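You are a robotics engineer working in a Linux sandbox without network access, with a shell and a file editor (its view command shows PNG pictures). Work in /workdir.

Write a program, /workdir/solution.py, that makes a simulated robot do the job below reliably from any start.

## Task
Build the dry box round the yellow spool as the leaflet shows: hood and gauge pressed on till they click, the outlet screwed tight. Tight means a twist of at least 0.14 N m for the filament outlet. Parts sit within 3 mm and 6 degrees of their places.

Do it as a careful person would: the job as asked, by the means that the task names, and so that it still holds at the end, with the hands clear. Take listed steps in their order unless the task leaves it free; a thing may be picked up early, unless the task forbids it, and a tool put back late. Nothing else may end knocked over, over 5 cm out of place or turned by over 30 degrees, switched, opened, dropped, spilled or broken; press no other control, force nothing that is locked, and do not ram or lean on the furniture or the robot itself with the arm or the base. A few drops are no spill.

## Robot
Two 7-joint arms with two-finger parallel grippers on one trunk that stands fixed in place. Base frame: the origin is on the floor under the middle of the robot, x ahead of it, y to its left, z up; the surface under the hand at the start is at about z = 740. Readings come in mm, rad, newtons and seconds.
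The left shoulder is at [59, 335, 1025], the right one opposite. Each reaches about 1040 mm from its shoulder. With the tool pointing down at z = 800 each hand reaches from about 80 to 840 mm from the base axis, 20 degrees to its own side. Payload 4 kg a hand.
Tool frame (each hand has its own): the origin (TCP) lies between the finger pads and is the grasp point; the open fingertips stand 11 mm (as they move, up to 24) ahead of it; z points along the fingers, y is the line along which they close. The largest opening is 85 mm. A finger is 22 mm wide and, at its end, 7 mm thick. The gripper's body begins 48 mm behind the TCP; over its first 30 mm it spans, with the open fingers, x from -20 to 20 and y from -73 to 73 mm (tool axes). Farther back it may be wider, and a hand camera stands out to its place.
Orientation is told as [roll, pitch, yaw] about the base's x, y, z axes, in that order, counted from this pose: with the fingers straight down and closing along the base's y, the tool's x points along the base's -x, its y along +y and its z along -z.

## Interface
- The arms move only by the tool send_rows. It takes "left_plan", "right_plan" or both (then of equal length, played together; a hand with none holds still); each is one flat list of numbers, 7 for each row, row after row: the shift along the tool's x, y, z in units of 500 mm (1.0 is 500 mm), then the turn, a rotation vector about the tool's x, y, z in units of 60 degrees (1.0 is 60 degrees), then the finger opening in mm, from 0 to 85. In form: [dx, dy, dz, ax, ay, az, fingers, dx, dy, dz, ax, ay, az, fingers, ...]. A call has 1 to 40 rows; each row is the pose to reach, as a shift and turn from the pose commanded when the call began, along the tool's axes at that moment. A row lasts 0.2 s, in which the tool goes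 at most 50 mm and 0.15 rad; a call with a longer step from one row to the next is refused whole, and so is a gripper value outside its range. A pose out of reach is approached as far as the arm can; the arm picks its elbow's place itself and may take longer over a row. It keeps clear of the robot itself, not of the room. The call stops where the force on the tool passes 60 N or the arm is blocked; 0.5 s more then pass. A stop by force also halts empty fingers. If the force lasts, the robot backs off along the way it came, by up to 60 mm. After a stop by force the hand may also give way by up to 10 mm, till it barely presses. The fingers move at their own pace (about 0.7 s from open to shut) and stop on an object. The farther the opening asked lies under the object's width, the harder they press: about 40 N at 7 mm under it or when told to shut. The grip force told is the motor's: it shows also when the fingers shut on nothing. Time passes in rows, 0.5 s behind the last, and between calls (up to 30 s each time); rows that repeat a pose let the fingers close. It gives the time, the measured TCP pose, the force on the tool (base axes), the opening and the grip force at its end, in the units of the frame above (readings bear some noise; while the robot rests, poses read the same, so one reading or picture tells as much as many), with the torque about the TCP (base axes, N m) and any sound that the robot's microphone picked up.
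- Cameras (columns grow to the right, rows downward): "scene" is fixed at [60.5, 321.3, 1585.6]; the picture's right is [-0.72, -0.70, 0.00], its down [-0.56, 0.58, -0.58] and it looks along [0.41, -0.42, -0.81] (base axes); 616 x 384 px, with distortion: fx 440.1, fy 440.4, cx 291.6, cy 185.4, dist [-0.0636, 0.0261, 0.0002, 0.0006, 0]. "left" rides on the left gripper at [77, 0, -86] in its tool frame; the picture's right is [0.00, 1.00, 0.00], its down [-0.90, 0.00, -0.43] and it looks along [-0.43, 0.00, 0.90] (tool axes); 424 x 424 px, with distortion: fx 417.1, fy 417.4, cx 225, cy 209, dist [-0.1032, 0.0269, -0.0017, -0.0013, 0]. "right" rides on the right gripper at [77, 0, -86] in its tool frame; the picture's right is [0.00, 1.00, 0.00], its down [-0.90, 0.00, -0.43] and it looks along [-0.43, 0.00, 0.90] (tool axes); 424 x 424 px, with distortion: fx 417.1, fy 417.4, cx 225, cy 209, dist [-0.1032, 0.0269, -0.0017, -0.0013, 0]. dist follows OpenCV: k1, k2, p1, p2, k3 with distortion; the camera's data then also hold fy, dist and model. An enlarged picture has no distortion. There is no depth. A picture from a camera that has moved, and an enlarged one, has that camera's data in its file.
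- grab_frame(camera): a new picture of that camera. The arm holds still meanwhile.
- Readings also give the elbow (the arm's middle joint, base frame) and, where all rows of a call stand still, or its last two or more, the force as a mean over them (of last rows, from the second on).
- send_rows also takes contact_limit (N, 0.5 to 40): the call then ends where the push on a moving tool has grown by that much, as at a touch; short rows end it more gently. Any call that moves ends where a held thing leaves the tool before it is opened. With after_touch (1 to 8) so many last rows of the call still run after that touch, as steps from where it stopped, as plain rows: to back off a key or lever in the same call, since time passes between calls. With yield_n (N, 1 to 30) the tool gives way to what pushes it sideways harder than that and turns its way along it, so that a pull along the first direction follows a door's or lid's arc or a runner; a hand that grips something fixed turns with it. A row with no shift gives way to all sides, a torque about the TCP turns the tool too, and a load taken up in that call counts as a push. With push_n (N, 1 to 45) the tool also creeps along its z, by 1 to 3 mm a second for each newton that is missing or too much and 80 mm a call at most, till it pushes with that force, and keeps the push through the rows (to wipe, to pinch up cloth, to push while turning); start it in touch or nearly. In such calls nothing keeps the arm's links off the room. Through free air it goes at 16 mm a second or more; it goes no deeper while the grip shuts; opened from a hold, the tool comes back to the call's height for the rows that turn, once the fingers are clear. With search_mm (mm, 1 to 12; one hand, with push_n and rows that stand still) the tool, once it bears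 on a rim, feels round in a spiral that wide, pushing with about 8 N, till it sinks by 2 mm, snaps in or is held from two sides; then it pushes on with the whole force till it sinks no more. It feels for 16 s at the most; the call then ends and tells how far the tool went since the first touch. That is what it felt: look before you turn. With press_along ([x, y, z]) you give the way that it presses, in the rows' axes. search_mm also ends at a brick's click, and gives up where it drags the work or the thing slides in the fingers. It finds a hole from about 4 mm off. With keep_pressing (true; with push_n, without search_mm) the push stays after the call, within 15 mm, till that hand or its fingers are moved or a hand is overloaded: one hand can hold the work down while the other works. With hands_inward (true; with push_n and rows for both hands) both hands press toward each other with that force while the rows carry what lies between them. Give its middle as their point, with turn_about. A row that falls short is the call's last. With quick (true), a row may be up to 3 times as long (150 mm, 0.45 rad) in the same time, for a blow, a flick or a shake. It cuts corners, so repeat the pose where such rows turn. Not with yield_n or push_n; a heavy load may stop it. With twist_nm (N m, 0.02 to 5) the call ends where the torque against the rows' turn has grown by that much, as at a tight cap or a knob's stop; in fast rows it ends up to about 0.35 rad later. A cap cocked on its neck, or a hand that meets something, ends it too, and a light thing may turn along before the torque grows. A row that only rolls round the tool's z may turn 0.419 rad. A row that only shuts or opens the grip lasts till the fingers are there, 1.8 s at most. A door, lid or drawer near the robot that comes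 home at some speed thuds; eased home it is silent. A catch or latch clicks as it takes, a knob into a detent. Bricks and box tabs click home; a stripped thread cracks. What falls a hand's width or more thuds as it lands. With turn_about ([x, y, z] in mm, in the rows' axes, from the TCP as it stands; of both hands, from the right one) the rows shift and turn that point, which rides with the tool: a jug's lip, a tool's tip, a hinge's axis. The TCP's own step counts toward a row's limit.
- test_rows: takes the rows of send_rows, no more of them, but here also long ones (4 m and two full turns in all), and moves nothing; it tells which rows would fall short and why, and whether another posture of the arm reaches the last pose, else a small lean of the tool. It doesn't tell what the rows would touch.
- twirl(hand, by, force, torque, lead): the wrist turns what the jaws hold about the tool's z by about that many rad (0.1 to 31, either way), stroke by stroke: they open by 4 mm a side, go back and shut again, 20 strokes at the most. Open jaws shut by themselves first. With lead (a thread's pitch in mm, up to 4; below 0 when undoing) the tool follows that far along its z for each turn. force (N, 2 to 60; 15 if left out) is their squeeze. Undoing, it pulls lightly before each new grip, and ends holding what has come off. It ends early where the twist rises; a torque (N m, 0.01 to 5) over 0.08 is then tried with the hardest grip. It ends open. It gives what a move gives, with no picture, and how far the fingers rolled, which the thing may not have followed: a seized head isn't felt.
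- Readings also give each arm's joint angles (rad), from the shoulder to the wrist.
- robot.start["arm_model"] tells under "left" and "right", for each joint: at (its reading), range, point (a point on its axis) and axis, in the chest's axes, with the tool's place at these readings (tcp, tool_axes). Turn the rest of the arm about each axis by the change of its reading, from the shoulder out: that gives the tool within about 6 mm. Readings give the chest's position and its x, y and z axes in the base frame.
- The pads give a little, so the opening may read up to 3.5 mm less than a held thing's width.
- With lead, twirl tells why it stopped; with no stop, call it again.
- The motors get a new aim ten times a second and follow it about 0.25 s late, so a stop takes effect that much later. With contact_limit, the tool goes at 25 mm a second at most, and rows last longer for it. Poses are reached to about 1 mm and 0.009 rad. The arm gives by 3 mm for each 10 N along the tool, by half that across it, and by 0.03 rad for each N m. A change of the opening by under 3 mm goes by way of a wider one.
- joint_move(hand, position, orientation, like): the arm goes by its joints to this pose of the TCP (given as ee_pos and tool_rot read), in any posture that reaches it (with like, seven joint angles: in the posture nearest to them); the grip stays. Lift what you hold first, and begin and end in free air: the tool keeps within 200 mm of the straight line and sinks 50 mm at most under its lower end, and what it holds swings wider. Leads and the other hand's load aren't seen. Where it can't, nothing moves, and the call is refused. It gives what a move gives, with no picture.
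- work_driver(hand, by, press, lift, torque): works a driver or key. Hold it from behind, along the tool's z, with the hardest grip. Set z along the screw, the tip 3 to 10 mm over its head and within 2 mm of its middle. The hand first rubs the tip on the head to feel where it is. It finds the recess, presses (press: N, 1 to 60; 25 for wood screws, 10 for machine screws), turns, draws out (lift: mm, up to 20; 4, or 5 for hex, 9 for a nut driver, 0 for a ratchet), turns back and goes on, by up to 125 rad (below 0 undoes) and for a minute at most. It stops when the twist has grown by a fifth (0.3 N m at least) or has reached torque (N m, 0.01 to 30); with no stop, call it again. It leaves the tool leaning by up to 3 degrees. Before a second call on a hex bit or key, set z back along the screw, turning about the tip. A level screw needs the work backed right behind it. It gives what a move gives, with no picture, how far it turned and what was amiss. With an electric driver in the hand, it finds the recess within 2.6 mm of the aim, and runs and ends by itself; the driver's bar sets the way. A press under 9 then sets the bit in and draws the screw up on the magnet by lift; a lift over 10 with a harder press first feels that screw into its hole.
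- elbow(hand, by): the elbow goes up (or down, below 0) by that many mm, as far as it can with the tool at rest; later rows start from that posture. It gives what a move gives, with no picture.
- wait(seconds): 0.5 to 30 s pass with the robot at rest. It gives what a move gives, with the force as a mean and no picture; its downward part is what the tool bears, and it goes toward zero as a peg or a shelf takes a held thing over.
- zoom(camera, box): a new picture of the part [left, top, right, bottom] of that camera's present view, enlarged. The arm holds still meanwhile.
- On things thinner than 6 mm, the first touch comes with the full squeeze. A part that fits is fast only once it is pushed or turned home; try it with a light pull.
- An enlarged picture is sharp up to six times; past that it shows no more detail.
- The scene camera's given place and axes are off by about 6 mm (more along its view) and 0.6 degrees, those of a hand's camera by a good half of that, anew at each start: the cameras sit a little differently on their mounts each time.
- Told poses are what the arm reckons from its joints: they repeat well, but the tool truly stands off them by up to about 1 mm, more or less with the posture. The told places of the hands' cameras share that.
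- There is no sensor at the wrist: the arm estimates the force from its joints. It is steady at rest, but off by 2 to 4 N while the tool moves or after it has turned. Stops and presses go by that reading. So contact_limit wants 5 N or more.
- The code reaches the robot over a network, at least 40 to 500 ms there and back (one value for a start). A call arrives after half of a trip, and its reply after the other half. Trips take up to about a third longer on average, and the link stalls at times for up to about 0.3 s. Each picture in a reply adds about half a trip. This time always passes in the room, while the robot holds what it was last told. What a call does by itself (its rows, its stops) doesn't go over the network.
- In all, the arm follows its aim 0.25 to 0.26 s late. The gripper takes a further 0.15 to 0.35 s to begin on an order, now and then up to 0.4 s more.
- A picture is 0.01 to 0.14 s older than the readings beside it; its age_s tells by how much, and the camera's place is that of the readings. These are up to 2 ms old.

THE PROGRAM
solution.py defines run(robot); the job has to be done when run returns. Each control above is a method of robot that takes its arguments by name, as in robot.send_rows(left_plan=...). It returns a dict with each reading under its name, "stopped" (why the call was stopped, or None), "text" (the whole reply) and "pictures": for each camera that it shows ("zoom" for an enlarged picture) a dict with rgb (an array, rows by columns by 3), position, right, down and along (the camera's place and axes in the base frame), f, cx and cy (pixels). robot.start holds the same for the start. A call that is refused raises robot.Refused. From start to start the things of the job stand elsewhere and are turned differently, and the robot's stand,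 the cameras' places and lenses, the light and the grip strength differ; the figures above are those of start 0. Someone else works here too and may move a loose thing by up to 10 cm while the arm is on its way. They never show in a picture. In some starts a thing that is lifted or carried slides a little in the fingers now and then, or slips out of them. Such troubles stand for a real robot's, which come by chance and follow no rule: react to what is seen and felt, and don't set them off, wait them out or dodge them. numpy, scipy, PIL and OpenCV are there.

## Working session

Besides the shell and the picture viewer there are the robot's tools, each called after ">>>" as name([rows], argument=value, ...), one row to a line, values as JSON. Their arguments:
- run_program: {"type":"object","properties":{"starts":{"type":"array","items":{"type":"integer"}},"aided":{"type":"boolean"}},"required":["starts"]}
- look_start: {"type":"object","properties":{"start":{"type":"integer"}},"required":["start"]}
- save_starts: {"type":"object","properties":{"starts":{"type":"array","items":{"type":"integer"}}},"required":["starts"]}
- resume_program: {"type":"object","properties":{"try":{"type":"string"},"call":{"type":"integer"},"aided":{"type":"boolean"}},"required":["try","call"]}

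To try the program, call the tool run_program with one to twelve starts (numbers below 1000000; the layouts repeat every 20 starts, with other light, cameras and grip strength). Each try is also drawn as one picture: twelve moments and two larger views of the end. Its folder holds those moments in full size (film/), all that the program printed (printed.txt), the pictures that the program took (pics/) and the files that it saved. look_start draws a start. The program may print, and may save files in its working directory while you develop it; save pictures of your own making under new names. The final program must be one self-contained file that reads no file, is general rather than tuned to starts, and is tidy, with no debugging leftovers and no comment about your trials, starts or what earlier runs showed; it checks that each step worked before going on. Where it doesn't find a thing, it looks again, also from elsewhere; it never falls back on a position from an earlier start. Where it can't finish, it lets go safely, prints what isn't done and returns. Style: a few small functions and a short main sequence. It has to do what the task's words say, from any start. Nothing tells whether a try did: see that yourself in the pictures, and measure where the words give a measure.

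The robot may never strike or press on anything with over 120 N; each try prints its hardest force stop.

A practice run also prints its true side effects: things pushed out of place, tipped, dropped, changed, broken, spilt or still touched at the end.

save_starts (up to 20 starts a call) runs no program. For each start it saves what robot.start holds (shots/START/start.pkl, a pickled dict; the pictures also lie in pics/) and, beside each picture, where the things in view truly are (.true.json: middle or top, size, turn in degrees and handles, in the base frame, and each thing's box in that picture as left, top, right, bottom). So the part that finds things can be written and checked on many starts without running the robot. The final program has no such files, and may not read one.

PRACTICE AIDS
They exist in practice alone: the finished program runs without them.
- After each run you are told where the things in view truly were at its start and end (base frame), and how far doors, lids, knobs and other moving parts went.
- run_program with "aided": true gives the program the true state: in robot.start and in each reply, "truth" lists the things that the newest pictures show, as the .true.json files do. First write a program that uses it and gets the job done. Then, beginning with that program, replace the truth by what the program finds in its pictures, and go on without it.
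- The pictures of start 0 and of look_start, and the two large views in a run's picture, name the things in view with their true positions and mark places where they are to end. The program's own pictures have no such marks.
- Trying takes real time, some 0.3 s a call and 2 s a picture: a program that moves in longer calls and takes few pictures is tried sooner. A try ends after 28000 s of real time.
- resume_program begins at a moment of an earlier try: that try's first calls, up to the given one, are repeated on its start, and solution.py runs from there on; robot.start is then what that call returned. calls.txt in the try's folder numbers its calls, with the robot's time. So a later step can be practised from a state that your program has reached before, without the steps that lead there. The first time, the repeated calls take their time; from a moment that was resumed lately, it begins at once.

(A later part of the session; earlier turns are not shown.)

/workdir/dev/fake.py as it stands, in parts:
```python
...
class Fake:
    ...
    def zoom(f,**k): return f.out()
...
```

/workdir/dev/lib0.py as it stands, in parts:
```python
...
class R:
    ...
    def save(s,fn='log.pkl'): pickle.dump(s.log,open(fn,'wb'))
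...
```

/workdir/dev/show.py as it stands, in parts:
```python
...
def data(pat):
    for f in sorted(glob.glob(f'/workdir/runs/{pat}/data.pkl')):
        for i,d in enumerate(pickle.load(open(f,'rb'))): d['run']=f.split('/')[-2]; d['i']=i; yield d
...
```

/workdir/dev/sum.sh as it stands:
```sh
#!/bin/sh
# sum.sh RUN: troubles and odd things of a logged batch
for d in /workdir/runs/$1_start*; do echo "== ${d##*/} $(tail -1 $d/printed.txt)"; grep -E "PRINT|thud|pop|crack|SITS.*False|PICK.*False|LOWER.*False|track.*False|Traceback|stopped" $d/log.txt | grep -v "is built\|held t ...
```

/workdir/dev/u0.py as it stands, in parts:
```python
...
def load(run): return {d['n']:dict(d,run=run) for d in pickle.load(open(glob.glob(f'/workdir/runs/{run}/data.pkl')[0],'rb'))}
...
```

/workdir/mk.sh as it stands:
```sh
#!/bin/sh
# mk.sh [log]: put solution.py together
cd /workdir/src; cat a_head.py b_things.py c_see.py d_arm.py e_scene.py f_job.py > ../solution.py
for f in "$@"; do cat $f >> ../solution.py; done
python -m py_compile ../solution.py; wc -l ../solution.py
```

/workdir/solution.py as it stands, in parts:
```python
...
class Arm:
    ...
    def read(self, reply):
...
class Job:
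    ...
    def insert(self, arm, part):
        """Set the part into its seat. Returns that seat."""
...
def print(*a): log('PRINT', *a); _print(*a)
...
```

>>> run_program(starts=[114,118,132,133,134,135,136,137,138,139,140,148], aided=true)

```text
start 114: the program ran to its end; ended at 715 s after 287 calls; force stops 0; side effects: none; picture: runs/058_start114/film.png
truly, at the start (base frame, mm): dry box base middle [488.0, 110.0, 760.0], turned 26.0 degrees; spool roller middle [332.0, 149.0, 753.0], turned -92.0 degrees; spool roller middle [330.0, 306.0, 753.0], turned -55.0 degrees; desiccant pod middle [357.0, -187.0, 749.0], turned -103.0 degrees; small filament spool middle [469.0, 266.0, 817.0], turned 1.0 degrees; dry box hood middle [498.0, -174.0, 840.0], turned 2.0 degrees; humidity gauge middle [559.0, -16.0, 749.0], turned 48.0 degrees; filament outlet middle [438.0, -289.0, 754.0], turned -118.0 degrees; outlet stand middle [325.0, 20.0, 747.0], turned -90.0 degrees; spool chock middle [469.0, 266.0, 753.0], turned 1.0 degrees
truly, at the end (base frame, mm): dry box base middle [488.0, 108.0, 760.0], turned 26.0 degrees; spool roller middle [450.0, 89.0, 774.0], turned -154.0 degrees; spool roller middle [526.0, 127.0, 774.0], turned 26.0 degrees; small filament spool middle [488.0, 108.0, 842.0], turned 26.0 degrees; dry box hood middle [488.0, 108.0, 850.0], turned -154.0 degrees; filament outlet middle [439.0, 84.0, 936.0], turned -159.0 degrees; green plug middle [361.0, -569.0, 746.0], turned 0.0 degrees; green plug middle [309.0, -569.0, 746.0], turned 0.0 degrees; red plug middle [325.0, -426.0, 746.0], turned 90.0 degrees; stepper driver unit middle [460.0, -665.0, 757.0], turned -90.0 degrees; red motor lead middle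 [449.0, -400.0, 743.0]; red plug middle [325.0, -374.0, 746.0], turned 90.0 degrees; green motor lead middle [335.0, -694.0, 743.0]; motor test rig middle [560.0, -665.0, 776.0], turned -90.0 degrees; spool chock middle [469.0, 266.0, 753.0], turned 1.0 degrees
The dry box is built.
real 991 pics 73

start 118: the program ran to its end; ended at 660 s after 324 calls; force stops 0; side effects: none; picture: runs/058_start118/film.png
truly, at the start (base frame, mm): dry box base middle [469.0, 27.0, 760.0], turned 112.0 degrees; spool roller middle [341.0, 119.0, 753.0], turned -91.0 degrees; spool roller middle [346.0, 216.0, 753.0], turned -104.0 degrees; desiccant pod middle [303.0, 51.0, 749.0], turned 126.0 degrees; small filament spool middle [538.0, 198.0, 817.0], turned -31.0 degrees; dry box hood middle [382.0, -320.0, 840.0], turned -75.0 degrees; humidity gauge middle [353.0, -173.0, 749.0], turned 137.0 degrees; filament outlet middle [581.0, -30.0, 754.0], turned -165.0 degrees; spool chock middle [538.0, 198.0, 753.0], turned -31.0 degrees; dry box leaflet middle [750.0, -48.0, 873.0], turned -92.0 degrees; outlet stand middle [325.0, -80.0, 747.0], turned -90.0 degrees
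truly, at the end (base frame, mm): dry box base middle [469.0, 27.0, 760.0], turned 111.0 degrees; spool roller middle [455.0, 66.0, 774.0], turned -69.0 degrees; spool roller middle [485.0, -12.0, 774.0], turned 111.0 degrees; desiccant pod middle [470.0, 26.0, 759.0], turned 87.0 degrees; small filament spool middle [470.0, 27.0, 841.0], turned -69.0 degrees; dry box hood middle [469.0, 27.0, 850.0], turned -69.0 degrees; humidity gauge middle [451.0, 73.0, 931.0], turned 159.0 degrees; filament outlet middle [489.0, -24.0, 936.0], turned -126.0 degrees; red plug middle [325.0, -526.0, 746.0], turned 90.0 degrees; red plug middle [325.0, -474.0, 746.0], turned 90.0 degrees; red motor lead middle [449.0, -500.0, 743.0]; green plug middle [361.0, -669.0, 746.0], turned 0.0 degrees; green plug middle [309.0, -669.0, 746.0], turned 0.0 degrees; stepper driver unit middle [460.0, -765.0, 757.0], turned -90.0 degrees
Trouble with the spool: stopped in row 8 (left hand): the held thing left the tool
The dry box is built.
real 938 pics 80

start 132: the program ran to its end; ended at 676 s after 321 calls; force stops 0; side effects: none; picture: runs/058_start132/film.png
truly, at the start (base frame, mm): dry box base middle [571.0, -3.0, 760.0], turned -6.0 degrees; spool roller middle [374.0, -5.0, 753.0], turned -63.0 degrees; spool roller middle [385.0, 132.0, 753.0], turned -63.0 degrees; desiccant pod middle [386.0, -188.0, 749.0], turned 145.0 degrees; small filament spool middle [596.0, 201.0, 817.0], turned -20.0 degrees; dry box hood middle [585.0, -231.0, 840.0], turned -156.0 degrees; humidity gauge middle [361.0, -299.0, 749.0], turned -4.0 degrees; filament outlet middle [530.0, -90.0, 754.0], turned 154.0 degrees; spool chock middle [596.0, 201.0, 753.0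], turned -20.0 degrees; outlet stand middle [375.0, -80.0, 747.0], turned -90.0 degrees; dry box leaflet middle [820.0, 4.0, 873.0], turned -93.0 degrees; red motor lead middle [499.0, -500.0, 743.0]
truly, at the end (base frame, mm): dry box base middle [570.0, -4.0, 760.0], turned -7.0 degrees; spool roller middle [528.0, 1.0, 774.0], turned -7.0 degrees; spool roller middle [613.0, -8.0, 774.0], turned 173.0 degrees; desiccant pod middle [571.0, -4.0, 759.0], turned -146.0 degrees; small filament spool middle [570.0, -4.0, 841.0], turned -7.0 degrees; dry box hood middle [570.0, -4.0, 850.0], turned 173.0 degrees; humidity gauge middle [620.0, -10.0, 931.0], turned 21.0 degrees; filament outlet middle [517.0, 2.0, 936.0], turned -144.0 degrees; red plug middle [375.0, -526.0, 746.0], turned 90.0 degrees; red plug middle [375.0, -474.0, 746.0], turned 90.0 degrees; red motor lead middle [499.0, -500.0, 743.0]; green plug middle [359.0, -670.0, 746.0], turned 0.0 degrees; green plug middle [411.0, -670.0, 746.0], turned 0.0 degrees; stepper driver unit middle [510.0, -765.0, 757.0], turned -90.0 degrees
Trouble with the pod: the fingers missed it
The dry box is built.
real 923 pics 80

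start 133: the program ran to its end; ended at 547 s after 280 calls; force stops 0; side effects: none; picture: runs/058_start133/film.png
truly, at the start (base frame, mm): dry box base middle [566.0, -167.0, 760.0], turned 108.0 degrees; spool roller middle [396.0, 124.0, 753.0], turned -96.0 degrees; spool roller middle [304.0, 148.0, 753.0], turned -78.0 degrees; desiccant pod middle [423.0, -121.0, 749.0], turned -57.0 degrees; small filament spool middle [592.0, 144.0, 817.0], turned -15.0 degrees; dry box hood middle [438.0, -376.0, 840.0], turned -82.0 degrees; humidity gauge middle [534.0, -1.0, 749.0], turned 35.0 degrees; filament outlet middle [344.0, 61.0, 754.0], turned 13.0 degrees; spool chock middle [592.0, 144.0, 753.0], turned -15.0 degrees; outlet stand middle [325.0, -80.0, 747.0], turned -90.0 degrees; red motor lead middle [449.0, -500.0, 743.0]; red plug middle [325.0, -474.0, 746.0], turned 90.0 degrees; dry box leaflet middle [805.0, 13.0, 873.0], turned -97.0 degrees; red plug middle [325.0, -526.0, 746.0], turned 90.0 degrees
truly, at the end (base frame, mm): dry box base middle [567.0, -167.0, 760.0], turned 108.0 degrees; spool roller middle [580.0, -207.0, 774.0], turned -72.0 degrees; spool roller middle [554.0, -127.0, 774.0], turned -72.0 degrees; desiccant pod middle [567.0, -167.0, 759.0], turned 168.0 degrees; small filament spool middle [568.0, -167.0, 841.0], turned -72.0 degrees; dry box hood middle [567.0, -167.0, 850.0], turned -72.0 degrees; humidity gauge middle [551.0, -119.0, 931.0], turned 18.0 degrees; filament outlet middle [583.0, -218.0, 936.0], turned 52.0 degrees; red plug middle [325.0, -526.0, 746.0], turned 90.0 degrees; red plug middle [325.0, -474.0, 746.0], turned 90.0 degrees; red motor lead middle [449.0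, -500.0, 743.0]; green plug middle [361.0, -669.0, 746.0], turned 0.0 degrees; green plug middle [309.0, -669.0, 746.0], turned 0.0 degrees; stepper driver unit middle [460.0, -765.0, 757.0], turned -90.0 degrees
The dry box is built.
real 798 pics 69

start 134: the program ran to its end; ended at 713 s after 315 calls; force stops 0; side effects: none; picture: runs/058_start134/film.png
truly, at the start (base frame, mm): dry box base middle [488.0, 110.0, 760.0], turned 26.0 degrees; spool roller middle [332.0, 149.0, 753.0], turned -92.0 degrees; spool roller middle [330.0, 306.0, 753.0], turned -55.0 degrees; desiccant pod middle [357.0, -187.0, 749.0], turned -103.0 degrees; small filament spool middle [469.0, 266.0, 817.0], turned 1.0 degrees; dry box hood middle [498.0, -174.0, 840.0], turned 2.0 degrees; humidity gauge middle [559.0, -16.0, 749.0], turned 48.0 degrees; filament outlet middle [438.0, -289.0, 754.0], turned -118.0 degrees; spool chock middle [469.0, 266.0, 753.0], turned 1.0 degrees; outlet stand middle [325.0, 20.0, 747.0], turned -90.0 degrees; dry box leaflet middle [828.0, -54.0, 873.0], turned -89.0 degrees
truly, at the end (base frame, mm): dry box base middle [488.0, 109.0, 760.0], turned 26.0 degrees; spool roller middle [450.0, 91.0, 774.0], turned -154.0 degrees; spool roller middle [526.0, 128.0, 774.0], turned 26.0 degrees; desiccant pod middle [488.0, 109.0, 759.0], turned -3.0 degrees; small filament spool middle [488.0, 109.0, 842.0], turned 26.0 degrees; dry box hood middle [488.0, 109.0, 850.0], turned -154.0 degrees; humidity gauge middle [533.0, 131.0, 931.0], turned 53.0 degrees; filament outlet middle [439.0, 86.0, 936.0], turned -168.0 degrees; green plug middle [361.0, -569.0, 746.0], turned 0.0 degrees; green plug middle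 [309.0, -569.0, 746.0], turned 0.0 degrees; red plug middle [325.0, -426.0, 746.0], turned 90.0 degrees; stepper driver unit middle [460.0, -665.0, 757.0], turned -90.0 degrees; red motor lead middle [449.0, -400.0, 743.0]; green motor lead middle [335.0, -694.0, 743.0]; motor test rig middle [560.0, -665.0, 776.0], turned -90.0 degrees; spool chock middle [468.0, 266.0, 753.0], turned 1.0 degrees
Trouble with the outlet: stopped in row 21 (right hand): the held thing left the tool
The dry box is built.
real 1006 pics 83

start 135: the program ran to its end; ended at 750 s after 323 calls; force stops 0; side effects: none; picture: runs/058_start135/film.png
truly, at the start (base frame, mm): dry box base middle [537.0, 39.0, 760.0], turned 112.0 degrees; spool roller middle [356.0, 100.0, 753.0], turned -58.0 degrees; spool roller middle [399.0, 280.0, 753.0], turned -102.0 degrees; desiccant pod middle [504.0, -132.0, 749.0], turned -75.0 degrees; small filament spool middle [518.0, 247.0, 817.0], turned -49.0 degrees; dry box hood middle [619.0, -237.0, 840.0], turned 18.0 degrees; humidity gauge middle [354.0, -202.0, 749.0], turned 137.0 degrees; filament outlet middle [574.0, -97.0, 754.0], turned 65.0 degrees; spool chock middle [518.0, 247.0, 753.0], turned -49.0 degrees; outlet stand middle [375.0, -30.0, 747.0], turned -90.0 degrees
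truly, at the end (base frame, mm): dry box base middle [537.0, 40.0, 760.0], turned 112.0 degrees; spool roller middle [553.0, 0.0, 774.0], turned -68.0 degrees; spool roller middle [522.0, 79.0, 774.0], turned -68.0 degrees; small filament spool middle [537.0, 40.0, 842.0], turned -68.0 degrees; dry box hood middle [537.0, 40.0, 850.0], turned 112.0 degrees; humidity gauge middle [556.0, -7.0, 931.0], turned 143.0 degrees; filament outlet middle [517.0, 90.0, 936.0], turned -55.0 degrees; red plug middle [375.0, -476.0, 746.0], turned 90.0 degrees; red plug middle [375.0, -424.0, 746.0], turned 90.0 degrees; green plug middle [359.0, -620.0, 746.0], turned 0.0 degrees; green plug middle [411.0, -620.0, 746.0], turned 0.0 degrees; red motor lead middle [499.0, -450.0, 743.0]; stepper driver unit middle [510.0, -715.0, 757.0], turned -90.0 degrees; green motor lead middle [385.0, -744.0, 743.0]
Trouble with the roller: the fingers missed it
The dry box is built.
real 997 pics 78

start 136: the program ran to its end; ended at 583 s after 284 calls; force stops 0; side effects: none; picture: runs/058_start136/film.png
truly, at the start (base frame, mm): dry box base middle [419.0, 11.0, 760.0], turned 94.0 degrees; spool roller middle [308.0, 105.0, 753.0], turned -61.0 degrees; spool roller middle [375.0, 176.0, 753.0], turned -92.0 degrees; desiccant pod middle [275.0, -4.0, 749.0], turned -97.0 degrees; small filament spool middle [544.0, 128.0, 817.0], turned -53.0 degrees; dry box hood middle [425.0, -327.0, 840.0], turned -87.0 degrees; humidity gauge middle [367.0, -157.0, 749.0], turned -109.0 degrees; filament outlet middle [240.0, -166.0, 754.0], turned 44.0 degrees; spool chock middle [544.0, 128.0, 753.0], turned -53.0 degrees; outlet stand middle [275.0,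 -80.0, 747.0], turned -90.0 degrees
truly, at the end (base frame, mm): dry box base middle [420.0, 10.0, 760.0], turned 93.0 degrees; spool roller middle [418.0, 52.0, 774.0], turned -87.0 degrees; small filament spool middle [420.0, 10.0, 842.0], turned -87.0 degrees; dry box hood middle [420.0, 10.0, 850.0], turned -87.0 degrees; filament outlet middle [423.0, -44.0, 936.0], turned -160.0 degrees; red motor lead middle [399.0, -500.0, 743.0]; red plug middle [275.0, -526.0, 746.0], turned 90.0 degrees; red plug middle [275.0, -474.0, 746.0], turned 90.0 degrees; green plug middle [311.0, -669.0, 746.0], turned 0.0 degrees; green plug middle [259.0, -669.0, 746.0], turned 0.0 degrees; stepper driver unit middle [410.0, -765.0, 757.0], turned -90.0 degrees; motor test rig middle [510.0, -765.0, 776.0], turned -90.0 degrees
The dry box is built.
real 851 pics 69

start 137: the program ran to its end; ended at 653 s after 282 calls; force stops 0; side effects: none; picture: runs/058_start137/film.png
truly, at the start (base frame, mm): dry box base middle [666.0, -148.0, 760.0], turned -92.0 degrees; spool roller middle [388.0, 95.0, 753.0], turned -97.0 degrees; spool roller middle [355.0, 168.0, 753.0], turned -108.0 degrees; desiccant pod middle [367.0, -282.0, 749.0], turned -23.0 degrees; small filament spool middle [520.0, 187.0, 817.0], turned -5.0 degrees; dry box hood middle [522.0, -278.0, 840.0], turned -74.0 degrees; humidity gauge middle [544.0, -98.0, 749.0], turned -167.0 degrees; filament outlet middle [580.0, 37.0, 754.0], turned -153.0 degrees; spool chock middle [520.0, 187.0, 753.0], turned -5.0 degrees; outlet stand middle [375.0, -80.0, 747.0], turned -90.0 degrees
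truly, at the end (base frame, mm): dry box base middle [666.0, -149.0, 760.0], turned -92.0 degrees; spool roller middle [665.0, -191.0, 774.0], turned 88.0 degrees; spool roller middle [669.0, -106.0, 774.0], turned 88.0 degrees; desiccant pod middle [667.0, -149.0, 759.0], turned -11.0 degrees; small filament spool middle [667.0, -149.0, 841.0], turned -92.0 degrees; dry box hood middle [666.0, -149.0, 850.0], turned -92.0 degrees; humidity gauge middle [669.0, -99.0, 931.0], turned 176.0 degrees; filament outlet middle [664.0, -203.0, 936.0], turned -148.0 degrees; red plug middle [375.0, -526.0, 746.0], turned 90.0 degrees; red plug middle [375.0, -474.0, 746.0], turned 90.0 degrees; red motor lead middle [499.0, -500.0, 743.0]; green plug middle [359.0, -670.0, 746.0], turned 0.0 degrees; green plug middle [411.0, -670.0, 746.0], turned 0.0 degrees; stepper driver unit middle [510.0, -765.0, 757.0], turned -90.0 degrees
The dry box is built.
real 911 pics 72

start 138: the program ran to its end; ended at 671 s after 303 calls; force stops 0; side effects: none; picture: runs/058_start138/film.png
truly, at the start (base frame, mm): dry box base middle [469.0, 27.0, 760.0], turned 112.0 degrees; spool roller middle [341.0, 119.0, 753.0], turned -91.0 degrees; spool roller middle [346.0, 216.0, 753.0], turned -104.0 degrees; desiccant pod middle [303.0, 51.0, 749.0], turned 126.0 degrees; small filament spool middle [539.0, 197.0, 817.0], turned -31.0 degrees; dry box hood middle [382.0, -320.0, 840.0], turned -75.0 degrees; humidity gauge middle [353.0, -173.0, 749.0], turned 137.0 degrees; filament outlet middle [581.0, -30.0, 754.0], turned -165.0 degrees; outlet stand middle [325.0, -80.0, 747.0], turned -90.0 degrees; spool chock middle [539.0, 197.0, 753.0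], turned -31.0 degrees; dry box leaflet middle [750.0, -49.0, 873.0], turned -92.0 degrees
truly, at the end (base frame, mm): dry box base middle [469.0, 27.0, 760.0], turned 112.0 degrees; spool roller middle [454.0, 66.0, 774.0], turned -68.0 degrees; spool roller middle [486.0, -12.0, 774.0], turned 112.0 degrees; desiccant pod middle [470.0, 26.0, 759.0], turned 89.0 degrees; small filament spool middle [470.0, 27.0, 841.0], turned -68.0 degrees; dry box hood middle [469.0, 27.0, 850.0], turned -68.0 degrees; humidity gauge middle [451.0, 73.0, 931.0], turned 156.0 degrees; filament outlet middle [489.0, -24.0, 936.0], turned -119.0 degrees; red plug middle [325.0, -526.0, 746.0], turned 90.0 degrees; red plug middle [325.0, -474.0, 746.0], turned 90.0 degrees; red motor lead middle [449.0, -500.0, 743.0]; green plug middle [361.0, -670.0, 746.0], turned 0.0 degrees; green plug middle [309.0, -670.0, 746.0], turned 0.0 degrees; stepper driver unit middle [460.0, -765.0, 757.0], turned -90.0 degrees
The dry box is built.
real 920 pics 74

start 139: the program ran to its end; ended at 662 s after 289 calls; force stops 0; side effects: none; picture: runs/058_start139/film.png
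truly, at the start (base frame, mm): dry box base middle [560.0, -30.0, 760.0], turned -77.0 degrees; spool roller middle [269.0, 106.0, 753.0], turned -86.0 degrees; spool roller middle [287.0, 222.0, 753.0], turned -86.0 degrees; desiccant pod middle [267.0, -231.0, 749.0], turned -83.0 degrees; small filament spool middle [425.0, 141.0, 817.0], turned -31.0 degrees; dry box hood middle [398.0, -23.0, 840.0], turned -54.0 degrees; humidity gauge middle [398.0, -263.0, 749.0], turned -87.0 degrees; filament outlet middle [475.0, -193.0, 754.0], turned 14.0 degrees; spool chock middle [425.0, 141.0, 753.0], turned -31.0 degrees; dry box leaflet middle [741.0, 3.0, 873.0], turned -88.0 degrees; outlet stand middle [275.0, -80.0, 747.0], turned -90.0 degrees; red motor lead middle [399.0, -500.0, 743.0]
truly, at the end (base frame, mm): dry box base middle [559.0, -30.0, 760.0], turned -77.0 degrees; spool roller middle [550.0, 12.0, 774.0], turned 103.0 degrees; desiccant pod middle [560.0, -29.0, 759.0], turned 142.0 degrees; small filament spool middle [559.0, -30.0, 842.0], turned -77.0 degrees; dry box hood middle [559.0, -30.0, 850.0], turned 103.0 degrees; humidity gauge middle [571.0, -78.0, 931.0], turned -74.0 degrees; filament outlet middle [547.0, 23.0, 936.0], turned -101.0 degrees; red motor lead middle [399.0, -500.0, 743.0]; red plug middle [275.0, -526.0, 746.0], turned 90.0 degrees; red plug middle [275.0, -474.0, 746.0], turned 90.0 degrees; green plug middle [311.0, -669.0, 746.0], turned 0.0 degrees; green plug middle [259.0, -669.0, 746.0], turned 0.0 degrees; stepper driver unit middle [410.0, -765.0, 757.0], turned -90.0 degrees; motor test rig middle [510.0, -765.0, 776.0], turned -90.0 degrees
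The dry box is built.
real 945 pics 74

start 140: the program ran to its end; ended at 656 s after 282 calls; force stops 0; side effects: none; picture: runs/058_start140/film.png
truly, at the start (base frame, mm): dry box base middle [402.0, -61.0, 760.0], turned 29.0 degrees; spool roller middle [298.0, 64.0, 753.0], turned -63.0 degrees; spool roller middle [368.0, 143.0, 753.0], turned -86.0 degrees; desiccant pod middle [259.0, -204.0, 749.0], turned -137.0 degrees; small filament spool middle [482.0, 127.0, 817.0], turned -59.0 degrees; dry box hood middle [415.0, -293.0, 840.0], turned 109.0 degrees; humidity gauge middle [302.0, -310.0, 749.0], turned 146.0 degrees; filament outlet middle [271.0, -139.0, 754.0], turned -17.0 degrees; spool chock middle [482.0, 127.0, 753.0], turned -59.0 degrees; dry box leaflet middle [733.0, 0.0, 873.0], turned -86.0 degrees; outlet stand middle [275.0, -80.0, 747.0], turned -90.0 degrees; red motor lead middle [399.0, -500.0, 743.0]; red plug middle [275.0, -474.0, 746.0], turned 90.0 degrees
truly, at the end (base frame, mm): dry box base middle [402.0, -62.0, 760.0], turned 28.0 degrees; spool roller middle [439.0, -42.0, 774.0], turned -152.0 degrees; small filament spool middle [402.0, -63.0, 842.0], turned -152.0 degrees; dry box hood middle [402.0, -62.0, 850.0], turned -152.0 degrees; humidity gauge middle [446.0, -38.0, 931.0], turned 171.0 degrees; filament outlet middle [354.0, -88.0, 936.0], turned 18.0 degrees; red motor lead middle [399.0, -500.0, 743.0]; red plug middle [275.0, -526.0, 746.0], turned 90.0 degrees; red plug middle [275.0, -474.0, 746.0], turned 90.0 degrees; green plug middle [311.0, -670.0, 746.0], turned 0.0 degrees; green plug middle [259.0, -670.0, 746.0], turned 0.0 degrees; stepper driver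 unit middle [410.0, -765.0, 757.0], turned -90.0 degrees; motor test rig middle [510.0, -765.0, 776.0], turned -90.0 degrees
The dry box is built.
real 894 pics 71

start 148: the program ran to its end; ended at 641 s after 302 calls; force stops 0; side effects: none; picture: runs/058_start148/film.png
truly, at the start (base frame, mm): dry box base middle [588.0, 0.0, 760.0], turned -73.0 degrees; spool roller middle [413.0, 34.0, 753.0], turned -61.0 degrees; spool roller middle [499.0, 266.0, 753.0], turned -111.0 degrees; desiccant pod middle [466.0, -138.0, 749.0], turned 128.0 degrees; small filament spool middle [613.0, 246.0, 817.0], turned -48.0 degrees; dry box hood middle [637.0, -293.0, 840.0], turned 16.0 degrees; humidity gauge middle [611.0, -167.0, 749.0], turned 130.0 degrees; filament outlet middle [717.0, 139.0, 754.0], turned -129.0 degrees; spool chock middle [613.0, 246.0, 753.0], turned -48.0 degrees; outlet stand middle [425.0, -30.0, 747.0], turned -90.0 degrees
truly, at the end (base frame, mm): dry box base middle [588.0, 0.0, 760.0], turned -73.0 degrees; spool roller middle [577.0, 40.0, 774.0], turned -73.0 degrees; spool roller middle [601.0, -41.0, 774.0], turned 107.0 degrees; desiccant pod middle [588.0, 0.0, 759.0], turned 143.0 degrees; small filament spool middle [588.0, 0.0, 842.0], turned -73.0 degrees; dry box hood middle [588.0, 0.0, 850.0], turned 107.0 degrees; humidity gauge middle [602.0, -48.0, 931.0], turned 148.0 degrees; filament outlet middle [573.0, 51.0, 936.0], turned -32.0 degrees; red plug middle [425.0, -476.0, 746.0], turned 90.0 degrees; green plug middle [409.0, -620.0, 746.0], turned 0.0 degrees; red plug middle [425.0, -424.0, 746.0], turned 90.0 degrees; green plug middle [461.0, -620.0, 746.0], turned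 0.0 degrees; red motor lead middle [549.0, -450.0, 743.0]; green motor lead middle [435.0, -744.0, 743.0]; stepper driver unit middle [560.0, -715.0, 757.0], turned -90.0 degrees
Trouble with the hood: stopped in row 9 (right hand): the held thing left the tool
The dry box is built.
real 875 pics 73
```

```bash
cd /workdir; dev/sum.sh 058 | grep -v "twist at the wrist"; grep -c "heard: snap" runs/058_*/log.txt | tr '\n' ' '; for d in runs/058_*; do echo -n "$(grep -c 'rolled: 1.4' $d/log.txt) "; done
```

```text
== 058_start114 real 991 pics 73
== 058_start118 real 938 pics 80
 141  223.4 PRINT Trouble with the spool: stopped in row 8 (left hand): the held thing left the tool
 246  404.6 PICK outlet right [586. -36. 773.] twist 1.63 lean 0.3 cost 198 False
== 058_start132 real 923 pics 80
  54   90.3 PRINT Trouble with the pod: the fingers missed it
 241  410.1 PICK outlet right [531. -96. 773.] twist 1.37 lean 0.3 cost 155 False
== 058_start133 real 798 pics 69
 160  231.3    track base False 0.18 [ 564 -168  760] yaw 109 tilt 0 ERR [-0.2  2.5 -0.1] 0.8 truetilt 0
== 058_start134 real 1006 pics 83
 245  467.8 PRINT Trouble with the outlet: stopped in row 21 (right hand): the held thing left the tool
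== 058_start135 real 997 pics 78
 110  210.1 PRINT Trouble with the roller: the fingers missed it
 244  471.7 PICK outlet right [ 574. -102.  773.] twist 1.38 lean 0.3 cost 140 False
== 058_start136 real 851 pics 69
== 058_start137 real 911 pics 72
== 058_start138 real 920 pics 74
 227  412.8 PICK outlet right [585. -36. 773.] twist 1.59 lean 0.3 cost 195 False
== 058_start139 real 945 pics 74
== 058_start140 real 894 pics 71
== 058_start148 real 875 pics 73
 176  304.1 PRINT Trouble with the hood: stopped in row 9 (right hand): the held thing left the tool
runs/058_start114/log.txt:2 runs/058_start118/log.txt:2 runs/058_start132/log.txt:2 runs/058_start133/log.txt:2 runs/058_start134/log.txt:2 runs/058_start135/log.txt:2 runs/058_start136/log.txt:2 runs/058_start137/log.txt:2 runs/058_start138/log.txt:2 runs/058_start139/log.txt:2 runs/058_start140/log.txt:2 runs/058_start148/log.txt:2 12 12 13 12 12 12 12 12 12 12 12 12 
```

```bash
cd /workdir; cat src/z_twist.py; grep -l "z_twist\|undo" runs/*/solution.py | head; for r in runs/028_start5 runs/029_start5 runs/030_start5; do echo $r; tail -25 $r/printed.txt | cut -c1-200; done; for d in runs/058_*; do grep -E "rolled: 0\.|rolled: 1.*stopped" $d/log.txt | sed -E "s/.*rolled: ([0-9.]+)'(, 'stopped)?.*/\1\2/; s/, 'stopped/S/" | tr '\n' ' '; echo; done
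```

```text
def run(robot):
    np.set_printoptions(suppress=True, precision=3)
    job = Job(robot); arm = job.arms[1]; arm.opening = 38; start = arm.T.copy()
    def truth():
        o = robot.grab_frame(camera='left'); return [(t['name'][-5:], round(t['centre'][2], 1), t['yaw']) for t in o['truth'] if t['name'] in ('dry box hood', 'filament outlet')]
    for by, torque in [(1.45, 0.06)] + [(0.1, 0.2)] * 5:
        o = arm.read(robot.twirl(hand='left', by=by, force=8.0, torque=torque, lead=1.5)); arm.aim = arm.T
        print(by, torque, [l[:60] for l in o['text'].split('\n') if not l.startswith(('left_', 'right_', 'chest'))], round(yaw_of(start) - yaw_of(arm.T), 3), truth())
        arm.go(start, step=8, opening=38)
runs/028_start5
start dev [0. 0. 0.] rot [-0.  0. -0.] F [ 0.98 -0.35 -0.  ] M [ 0.1   0.17 -0.02] w 36.5 0.1 []
twirl 0 dev [ 0.06  0.08 -0.3 ] rot [  -0.3    -0.3  -149.92] F [ 0.53  1.25 -0.9 ] M [-0.19  0.2  -0.05] w 38.4 0.0 ['fingers rolled: 1.501']
twirl 1 dev [ 0.08 -0.06 -0.6 ] rot [   0.     -0.56 -299.62] F [ 0.36 -0.63 -0.1 ] M [-0.08  0.23 -0.21] w 38.4 0.1 ['fingers rolled: 1.501']
twirl 2 dev [ 0.21 -0.9  -0.6 ] rot [   0.23   -0.9  -240.32] F [-0.73  0.05 -0.  ] M [-0.06  0.15 -0.14] w 38.4 0.0 ['fingers rolled: 1.501']
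twirl 3 dev [ 0.3 -0.1 -0.6] rot [   0.2    -1.92 -285.81] F [ 0.05 -0.73 -0.49] M [-0.04  0.27 -0.27] w 38.4 0.1 ['fingers rolled: 1.501']
twirl 4 dev [ 0.08 -0.06 -0.9 ] rot [  0.12   2.13 297.49] F [ 0.58 -1.52  0.12] M [-0.13  0.33 -0.18] w 38.4 0.1 ['fingers rolled: 1.501']
twirl 5 dev [ 0.26 -0.32 -0.5 ] rot [  -1.39   -1.86 -271.3 ] F [ 0.52 -0.51  0.3 ] M [-0.08  0.31 -0.17] w 38.4 0.1 ['fingers rolled: 1.501']
twirl 6 dev [ 0.46 -0.22 -0.8 ] rot [  0.95   1.71 311.4 ] F [ 0.19 -0.25 -0.1 ] M [-0.2   0.29 -0.23] w 38.4 0.0 ['fingers rolled: 1.501']
    [('x base', [587.0, -31.0, 760.0], 81.0, 0), ('x hood', [587.0, -31.0, 850.0], -99.0, 0), ('outlet', [578.0, -84.0, 938.0], -55.0, 0), (' stand', [325.0, -30.0, 747.0], -90.0, 0)]
runs/029_start5
shut pos [-0.08 -0.11  0.  ] lag [-0.08 -0.11  0.  ] rot [0. 0. 0.] F [-0.1  -0.94  0.24] M [ 0.15 -0.02 -0.05] 25.6 43.8 []
y1 pos [-0.08  0.49  0.1 ] lag [-0.08 -0.51  0.1 ] rot [-0.21  0.07 -0.  ] F [ 0.54 -2.39 -0.4 ] M [ 0.18  0.04 -0.03] 25.6 43.8 []
y2 pos [-0.14  1.5   0.3 ] lag [-0.14 -0.5   0.3 ] rot [-0.57  0.28 -0.  ] F [ 1.02 -3.24  1.87] M [ 0.02  0.04 -0.02] 25.6 44.3 []
y3 pos [-0.01  2.63  0.6 ] lag [-0.01 -0.37  0.6 ] rot [-0.85  0.56  0.1 ] F [ 1.04 -3.7   2.75] M [-0.07  0.09 -0.05] 25.6 43.4 []
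back pos [-0.15  0.28  0.1 ] lag [-0.15  0.28  0.1 ] rot [-0.14  0.85  0.  ] F [ 0.3  -0.82  1.42] M [-0.05  0.2  -0.02] 25.6 43.7 []
-y1 pos [-0.19 -0.74  0.2 ] lag [-0.19  0.26  0.2 ] rot [-0.    0.71  0.  ] F [0.73 1.56 0.62] M [-0.09  0.35 -0.01] 25.6 43.8 []
-y2 pos [-0.19 -1.35  0.1 ] lag [-0.19  0.65  0.1 ] rot [-0.    0.71  0.  ] F [2.43 2.09 2.5 ] M [ 0.08  0.48 -0.05] 25.6 44.1 []
-y3 pos [-0.18 -2.05  0.4 ] lag [-0.18  0.95  0.4 ] rot [0.14 0.71 0.  ] F [2.04 2.07 2.36] M [ 0.08  0.33 -0.01] 25.6 43.7 []
back pos [-0.1  -0.62  0.3 ] lag [-0.1  -0.62  0.3 ] rot [-0.5   0.78 -0.  ] F [2.54 0.85 2.87] M [-0.08  0.45 -0.01] 25.6 44.0 []
x1 pos [ 0.02 -0.1   0.2 ] lag [-0.98 -0.1   0.2 ] rot [-0.64  0.92  0.2 ] F [-0.99  0.18 -0.07] M [-0.04  0.41 -0.07] 25.6 43.8 []
x2 pos [ 0.71  0.01 -0.1 ] lag [-1.29  0.01 -0.1 ] rot [-0.36  1.06  0.1 ] F [-3.08  0.32 -0.3 ] M [-0.16  0.32  0.02] 25.6 44.1 []
x3 pos [ 1.22 -0.01 -0.1 ] lag [-1.78 -0.01 -0.1 ] rot [-0.36  1.06  0.1 ] F [-3.25  0.23 -0.01] M [-0.13  0.29 -0.07] 25.6 43.5 []
back pos [0.97 0.26 0.  ] lag [0.97 0.26 0.  ] rot [-0.35  0.64 -0.1 ] F [ 2.68 -0.44  0.3 ] M [-0.13  0.35 -0.12] 25.6 43.5 []
-x1 pos [0.13 0.43 0.4 ] lag [1.13 0.43 0.4 ] rot [-0.5   0.49  0.1 ] F [ 4.85 -0.78  1.96] M [-0.23  0.19 -0.04] 25.6 43.4 []
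-x2 pos [-0.63  0.81  0.6 ] lag [1.37 0.81 0.6 ] rot [-0.35  0.35  0.1 ] F [ 4.65 -0.77  1.87] M [-0.19  0.1  -0.03] 25.6 44.1 []
-x3 pos [-0.93  0.76  0.8 ] lag [2.07 0.76 0.8 ] rot [-0.28  0.28 -0.1 ] F [5.12 0.   1.9 ] M [-0.03  0.15  0.04] 25.6 43.9 []
back pos [-0.01  0.71  0.2 ] lag [-0.01  0.71  0.2 ] rot [-0.35  0.64 -0.  ] F [ 4.63 -1.05  1.09] M [-0.06  0.3  -0.01] 25.6 43.8 []
-z1 pos [ 0.3   0.66 -0.1 ] lag [0.3  0.66 1.9 ] rot [-0.35  0.64 -0.  ] F [ 3.97 -0.85  3.17] M [-0.02  0.3  -0.09] 25.6 44.1 []
-z2 pos [ 0.3   0.66 -0.2 ] lag [0.3  0.66 3.8 ] rot [-0.21  0.78  0.  ] F [ 4.27 -0.94  5.55] M [-0.03  0.17 -0.09] 25.6 43.7 []
-z3 pos [ 0.3   0.66 -0.2 ] lag [0.3  0.66 5.8 ] rot [-0.07  0.64  0.  ] F [ 3.88 -0.26  8.17] M [-0.18  0.07  0.02] 25.6 43.6 []
back pos [ 0.22  0.54 -0.1 ] lag [ 0.22  0.54 -0.1 ] rot [-0.21  0.78  0.  ] F [ 2.54  0.05 -0.21] M [ 0.02  0.37 -0.02] 25.6 44.0 []
z1 pos [-0.16  0.38  0.  ] lag [-0.16  0.38 -1.  ] rot [-0.64  0.64  0.1 ] F [ 3.08 -0.14 -0.21] M [-0.2   0.27  0.05] 25.6 43.7 []
z2 pos [-0.41  0.04  0.2 ] lag [-0.41  0.04 -1.8 ] rot [-0.5   0.49 -0.  ] F [ 0.6   0.19 -3.04] M [-0.1   0.25 -0.12] 25.6 44.0 []
z3 pos [-0.61  0.    0.4 ] lag [-0.61  0.   -2.6 ] rot [-0.5   0.49 -0.  ] F [ 0.58 -0.24 -4.47] M [-0.23  0.38 -0.01] 25.6 44.4 []
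back pos [ 0.22  0.54 -0.2 ] lag [ 0.22  0.54 -0.2 ] rot [-0.5   0.78  0.1 ] F [1.98 0.23 0.26] M [-0.19  0.25 -0.07] 25.6 44.8 []
runs/030_start5
0 362.7 1.501 -1.5 None []
1 373.5 1.501 -1.49 None []
2 384.6 1.501 -1.5 None []
3 395.7 1.501 -1.5 None []
4 406.7 1.501 -1.5 None []
5 417.6 1.501 -1.51 None []
6 428.6 1.501 -1.49 None []
7 439.6 1.501 -1.5 None []
8 450.4 1.501 -1.5 None []
9 462.0 1.501 -1.5 None []
10 473.1 1.501 -1.5 None []
11 489.3 0.541 -0.15 the twist at the wrist rose to the torque asked for []
12 502.3 0.035 -0.04 the twist at the wrist rose to the torque asked for []
    [('x base', [588.0, -31.0, 760.0], 81.0, 0), ('x hood', [588.0, -31.0, 850.0], -99.0, 0), ('outlet', [579.0, -84.0, 936.0], -80.0, 0), (' stand', [325.0, -30.0, 747.0], -90.0, 0)]
211.5 dev [-0.14 -0.27  0.25] rot [-0.   -0.    0.02] F [ 1.3  -1.44 -0.6 ] M [-0.12  0.58 -0.5 ] w 38.4 0.0 []
    [('x hood', [587.0, -31.0, 850.0], -100.0, 0)]
209 dev [-0.03 -0.04 -0.05] rot [ 0.1  -0.1  -0.13] F [ 0.89 -2.01 -0.9 ] M [-0.19  0.31 -0.5 ] w 38.4 0.0 []
    [('x hood', [587.0, -31.0, 851.0], -99.0, 0)]
206 dev [-0.07 -0.26 -0.3 ] rot [ 0.1  -0.1   0.02] F [ 1.01 -1.85 -0.9 ] M [-0.26  0.47 -0.36] w 38.4 0.0 []
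    [('x hood', [587.0, -31.0, 851.0], -99.0, 0)]
203 dev [-0.13  0.16 -0.1 ] rot [-0.15  0.   -0.13] F [ 1.23 -1.88 -0.21] M [-0.21  0.53 -0.59] w 38.4 0.1 []
    [('x hood', [587.0, -31.0, 851.0], -99.0, 0)]
0.733S 0.105 0.105 0.0S 
0.733S 0.105 0.105 0.0S 
0.559S 0.105 0.105 0.0S 
0.733S 0.105 0.105 0.0S 
0.716S 0.105 0.105 0.0S 
0.733S 0.105 0.0S 
0.733S 0.105 0.105 0.0S 
0.733S 0.105 0.105 0.0S 
0.733S 0.105 0.0S 
0.733S 0.105 0.105 0.0S 
0.733S 0.105 0.0S 
0.733S 0.105 0.105 0.0S 
```

```bash
cd /workdir; f=$(grep -l "for by, torque in" runs/*/solution.py); echo $f; for g in $f; do cat $(dirname $g)/printed.txt | cut -c1-260; done; python - <<'EOF'
import pickle,glob
import numpy as np
for d in sorted(glob.glob('/workdir/runs/058_*'))[:1]:
    import sys; sys.path.insert(0,'/workdir')
    D=pickle.load(open(d+'/data.pkl','rb'))
    print([t for t in D[-1]['truth'] if 'outlet' in t['name']])
EOF
grep -n "twirl" runs/058_start133/calls.txt | tail -6; grep twirl runs/058_start133/log.txt | tail -5 | cut -c1-170
```

```text
runs/043_start21/solution.py runs/044_start21/solution.py
0.4 0.06 ['time: 587.2', 'fingers rolled: 0.401', 'strokes: 1'] 0.399 [(' hood', 850.0, 82.0), ('utlet', 937.0, -128.0)]
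0.1 0.06 ['time: 594.5', 'fingers rolled: 0.105', 'strokes: 1'] 0.093 [(' hood', 850.0, 82.0), ('utlet', 937.0, -134.0)]
0.1 0.06 ['time: 601.4', 'fingers rolled: 0.105', 'strokes: 1'] 0.103 [(' hood', 850.0, 82.0), ('utlet', 937.0, -140.0)]
0.1 0.06 ['time: 608.1', 'fingers rolled: 0.105', 'strokes: 1'] 0.1 [(' hood', 850.0, 82.0), ('utlet', 937.0, -146.0)]
0.1 0.06 ['time: 614.8', 'fingers rolled: 0.105', 'strokes: 1'] 0.098 [(' hood', 850.0, 82.0), ('utlet', 937.0, -152.0)]
0.1 0.06 ['time: 628.0', 'fingers rolled: 0.0', 'strokes: 2', 'stopped: the twist at '] 0.082 [(' hood', 850.0, 82.0), ('utlet', 936.0, -157.0)]
0.1 0.08 ['time: 641.6', 'fingers rolled: 0.0', 'strokes: 2', 'stopped: the twist at '] 0.039 [(' hood', 850.0, 82.0), ('utlet', 936.0, -161.0)]
0.1 0.12 ['time: 655.4', 'fingers rolled: 0.0', 'strokes: 2', 'stopped: the twist at '] 0.097 [(' hood', 850.0, 82.0), ('utlet', 936.0, -168.0)]
0.1 0.14 ['time: 668.9', 'fingers rolled: 0.0', 'strokes: 2', 'stopped: the twist at '] 0.018 [(' hood', 850.0, 82.0), ('utlet', 936.0, -171.0)]
0.1 0.18 ['time: 682.1', 'fingers rolled: 0.0', 'strokes: 2', 'stopped: the twist at '] 0.016 [(' hood', 850.0, 82.0), ('utlet', 936.0, -173.0)]
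0.1 0.18 ['time: 695.7', 'fingers rolled: 0.0', 'strokes: 2', 'stopped: the twist at '] 0.03 [(' hood', 850.0, 81.0), ('utlet', 936.0, -176.0)]
0.1 0.18 ['time: 708.7', 'fingers rolled: 0.0', 'strokes: 2', 'stopped: the twist at '] 0.042 [(' hood', 850.0, 79.0), ('utlet', 936.0, -179.0)]
0.1 0.18 ['time: 722.6', 'fingers rolled: 0.0', 'strokes: 2', 'stopped: the twist at '] 0.034 [(' hood', 850.0, 75.0), ('utlet', 936.0, 178.0)]
1.45 0.06 ['time: 595.8', 'fingers rolled: 0.733', 'strokes: 2', 'stopped: the twist at the wrist rose to the torque asked for'] 0.192 [(' hood', 850.0, 81.0), ('utlet', 936.0, -158.0)]
0.1 0.2 ['time: 602.7', 'fingers rolled: 0.105', 'strokes: 1'] 0.095 [(' hood', 850.0, 81.0), ('utlet', 936.0, -163.0)]
0.1 0.2 ['time: 609.3', 'fingers rolled: 0.105', 'strokes: 1'] 0.098 [(' hood', 850.0, 81.0), ('utlet', 936.0, -168.0)]
0.1 0.2 ['time: 623.0', 'fingers rolled: 0.0', 'strokes: 2', 'stopped: the twist at the wrist rose to the torque asked for'] 0.081 [(' hood', 850.0, 81.0), ('utlet', 936.0, -174.0)]
0.1 0.2 ['time: 636.4', 'fingers rolled: 0.0', 'strokes: 2', 'stopped: the twist at the wrist rose to the torque asked for'] 0.043 [(' hood', 850.0, 80.0), ('utlet', 936.0, -178.0)]
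0.1 0.2 ['time: 649.6', 'fingers rolled: 0.0', 'strokes: 2', 'stopped: the twist at the wrist rose to the torque asked for'] 0.035 [(' hood', 850.0, 77.0), ('utlet', 936.0, 179.0)]
[{'name': 'filament outlet', 'centre': [440.0, 85.0, 981.0], 'size': [26.0, 26.0, 28.0], 'yaw': -165.0, 'tilt': 0, 'foot_top_z': [967.0, 995.0]}, {'name': 'outlet stand', 'centre': [325.0, 20.0, 747.0], 'size': [36.0, 36.0, 14.0], 'yaw': -90.0, 'tilt': 0, 'foot_top_z': [740.0, 754.0]}]
267:267 485.0 s twirl
269:269 495.8 s twirl
271:271 513.3 s twirl
273:273 519.8 s twirl
275:275 525.9 s twirl
277:277 538.5 s twirl
 269  495.8        twirl ['fingers rolled: 1.449'] [582.8, -217.9, 960.3]
 271  513.3        twirl ['fingers rolled: 0.733', 'stopped: the twist at the wrist rose to the torque asked for'] [582.9, -218.2, 961.6]
 273  519.8        twirl ['fingers rolled: 0.105'] [583.1, -218.4, 961.2]
 275  525.9        twirl ['fingers rolled: 0.105'] [582.5, -217.7, 962.0]
 277  538.5        twirl ['fingers rolled: 0.0', 'stopped: the twist at the wrist rose to the torque asked for'] [582.7, -218.0, 961.4]
```

```bash
cd /workdir; ./mk.sh; cp solution.py old/solution_058_plain.py; python -m pyflakes solution.py 2>&1 | head; awk '{ if (length($0)>130) c++; if (length($0)>m) m=length($0) } END {print c, m}' solution.py; python - <<'EOF'
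import ast,re
s=open('/workdir/solution.py').read(); t=ast.parse(s)
fs=[(n.end_lineno-n.lineno+1,n.name) for n in ast.walk(t) if isinstance(n,ast.FunctionDef)]
print(len(fs),sorted(fs)[-12:])
names=[n.name for n in ast.walk(t) if isinstance(n,(ast.FunctionDef,ast.ClassDef))]+[x.id for n in t.body if isinstance(n,ast.Assign) for x in ast.walk(n.targets[0]) if isinstance(x,ast.Name)]
print('unused',[n for n in names if len(re.findall(r'\b'+n+r'\b',s))<2])
print('nodoc',[n.name for n in ast.walk(t) if isinstance(n,(ast.FunctionDef,ast.ClassDef)) and not ast.get_docstring(n) and n.end_lineno-n.lineno>4])
EOF
```

```text
1292 ../solution.py
python3.13: No module named pyflakes
11 138
118 [(15, 'settle'), (17, 'insert'), (17, 'lower'), (17, 'survey'), (19, 'fit'), (19, 'get_ready'), (19, 'pick'), (20, 'approach'), (20, 'line_up'), (21, 'follow'), (21, 'holds'), (24, 'refine')]
unused ['run']
nodoc ['Look', 'Kind', 'Thing', 'Scene', 'Planner', 'Job', 'run', '__init__', '__init__', 'read', 'reaches', 'travel', 'pick', 'put_down', 'clear_hands']
```

View /workdir/runs/058_start148/film.png

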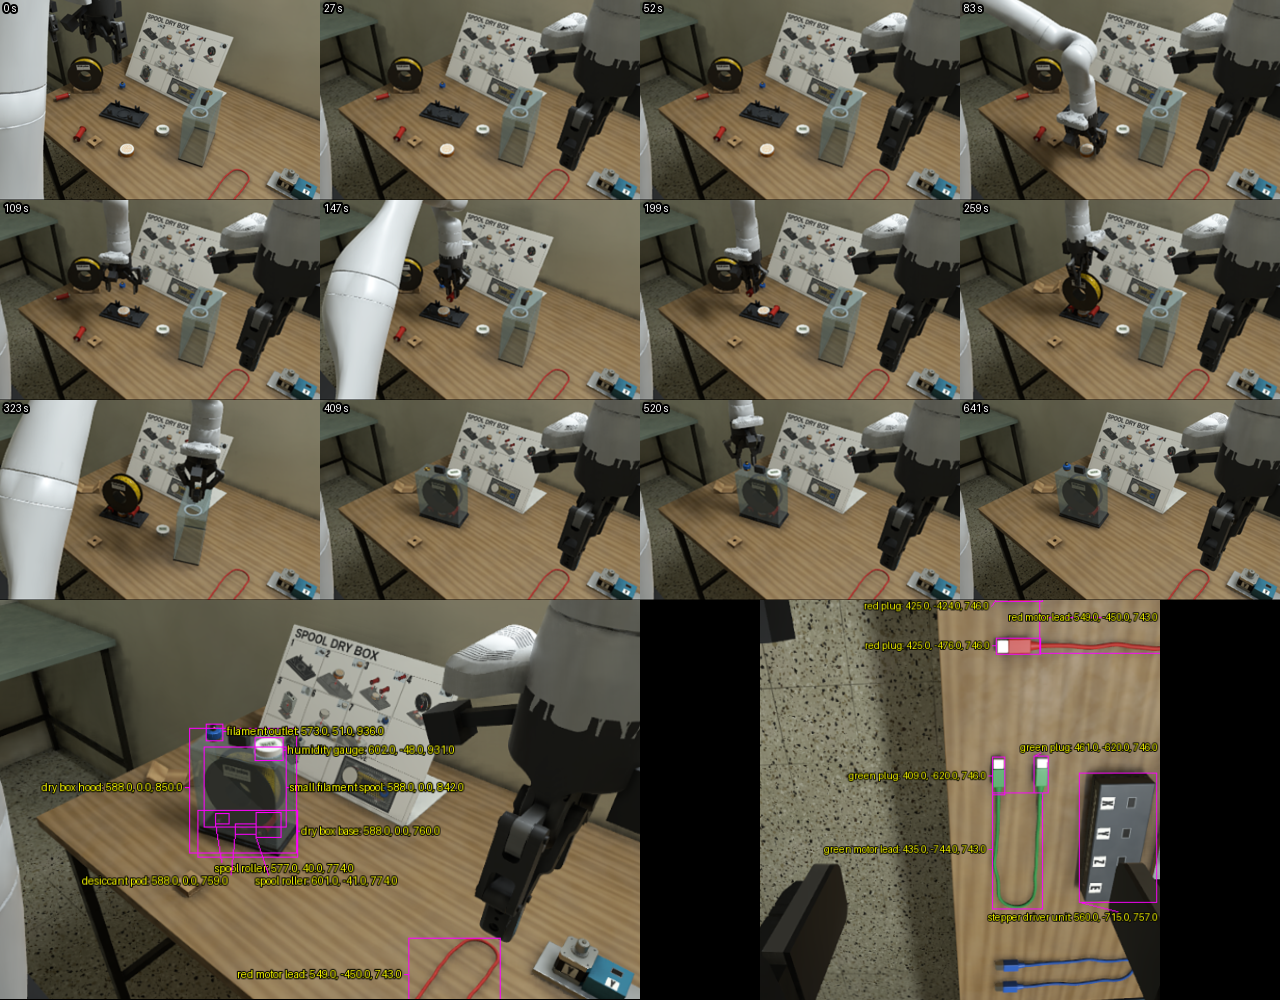

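```bash
cd /workdir; ls pics | head -30; ls runs | head -20; ls runs/002*/pics runs/003*/pics | head -40; cat start0/pics/000_scene.json | head -c 1500; ls start0/pics
```

```text
002_start4
003_start4
004_start4
005_start4
006_start4
007_start4
008_start4
009_start4
010_start4
011_start4
012_start4
013_start4
014_start4
015_start4
016_start4
017_start4
018_start4
019_start4
020_start4
021_start4
runs/002_start4/pics:
000_left.json
000_left.png
000_right.json
000_right.png
000_scene.json
000_scene.png
001_zoom.json
001_zoom.png
002_zoom.json
002_zoom.png
003_zoom.json
003_zoom.png
004_zoom.json
004_zoom.png
005_zoom.json
005_zoom.png
006_zoom.json
006_zoom.png
007_zoom.json
007_zoom.png
008_zoom.json
008_zoom.png
009_zoom.json
009_zoom.png
010_zoom.json
010_zoom.png

runs/003_start4/pics:
000_left.json
000_left.png
000_right.json
000_right.png
000_scene.json
000_scene.png
003_left.json
003_left.png
004_right.json
004_right.png
010_zoom.json
{"position": [60.5, 321.3, 1585.6], "right": [-0.7188, -0.6952, 0.0], "down": [-0.5643, 0.5835, -0.5841], "along": [0.4061, -0.4199, -0.8117], "f": 440.1, "cx": 291.6, "cy": 185.4, "fy": 440.4, "dist": [-0.0636, 0.0261, 0.0002, 0.0006, 0], "model": "radial", "age_s": 0.053}000_left.json
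000_left.png
000_right.json
000_right.png
000_scene.json
000_scene.png
```

```bash
cd /workdir; python - <<'EOF'
from PIL import Image
import glob
fs=sorted(glob.glob('runs/002_start4/pics/*zoom.png'))+sorted(glob.glob('runs/003_start4/pics/*zoom.png'))
print([(f[5:], Image.open(f).size) for f in fs])
W=Image.new('RGB',(6*260,((len(fs)+5)//6)*200))
for i,f in enumerate(fs):
    im=Image.open(f); im.thumbnail((260,200)); W.paste(im,((i%6)*260,(i//6)*200))
W.save('/tmp/m.png')
EOF
```

```text
[('002_start4/pics/001_zoom.png', (616, 385)), ('002_start4/pics/002_zoom.png', (616, 385)), ('002_start4/pics/003_zoom.png', (616, 385)), ('002_start4/pics/004_zoom.png', (616, 385)), ('002_start4/pics/005_zoom.png', (616, 385)), ('002_start4/pics/006_zoom.png', (616, 385)), ('002_start4/pics/007_zoom.png', (616, 385)), ('002_start4/pics/008_zoom.png', (616, 385)), ('002_start4/pics/009_zoom.png', (616, 385)), ('002_start4/pics/010_zoom.png', (616, 385)), ('003_start4/pics/010_zoom.png', (424, 424)), ('003_start4/pics/011_zoom.png', (424, 424)), ('003_start4/pics/012_zoom.png', (424, 424)), ('003_start4/pics/016_zoom.png', (424, 424)), ('003_start4/pics/017_zoom.png', (424, 424)), ('003_start4/pics/018_zoom.png', (424, 424)), ('003_start4/pics/023_zoom.png', (424, 424)), ('003_start4/pics/028_zoom.png', (424, 424)), ('003_start4/pics/032_zoom.png', (424, 424))]
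```

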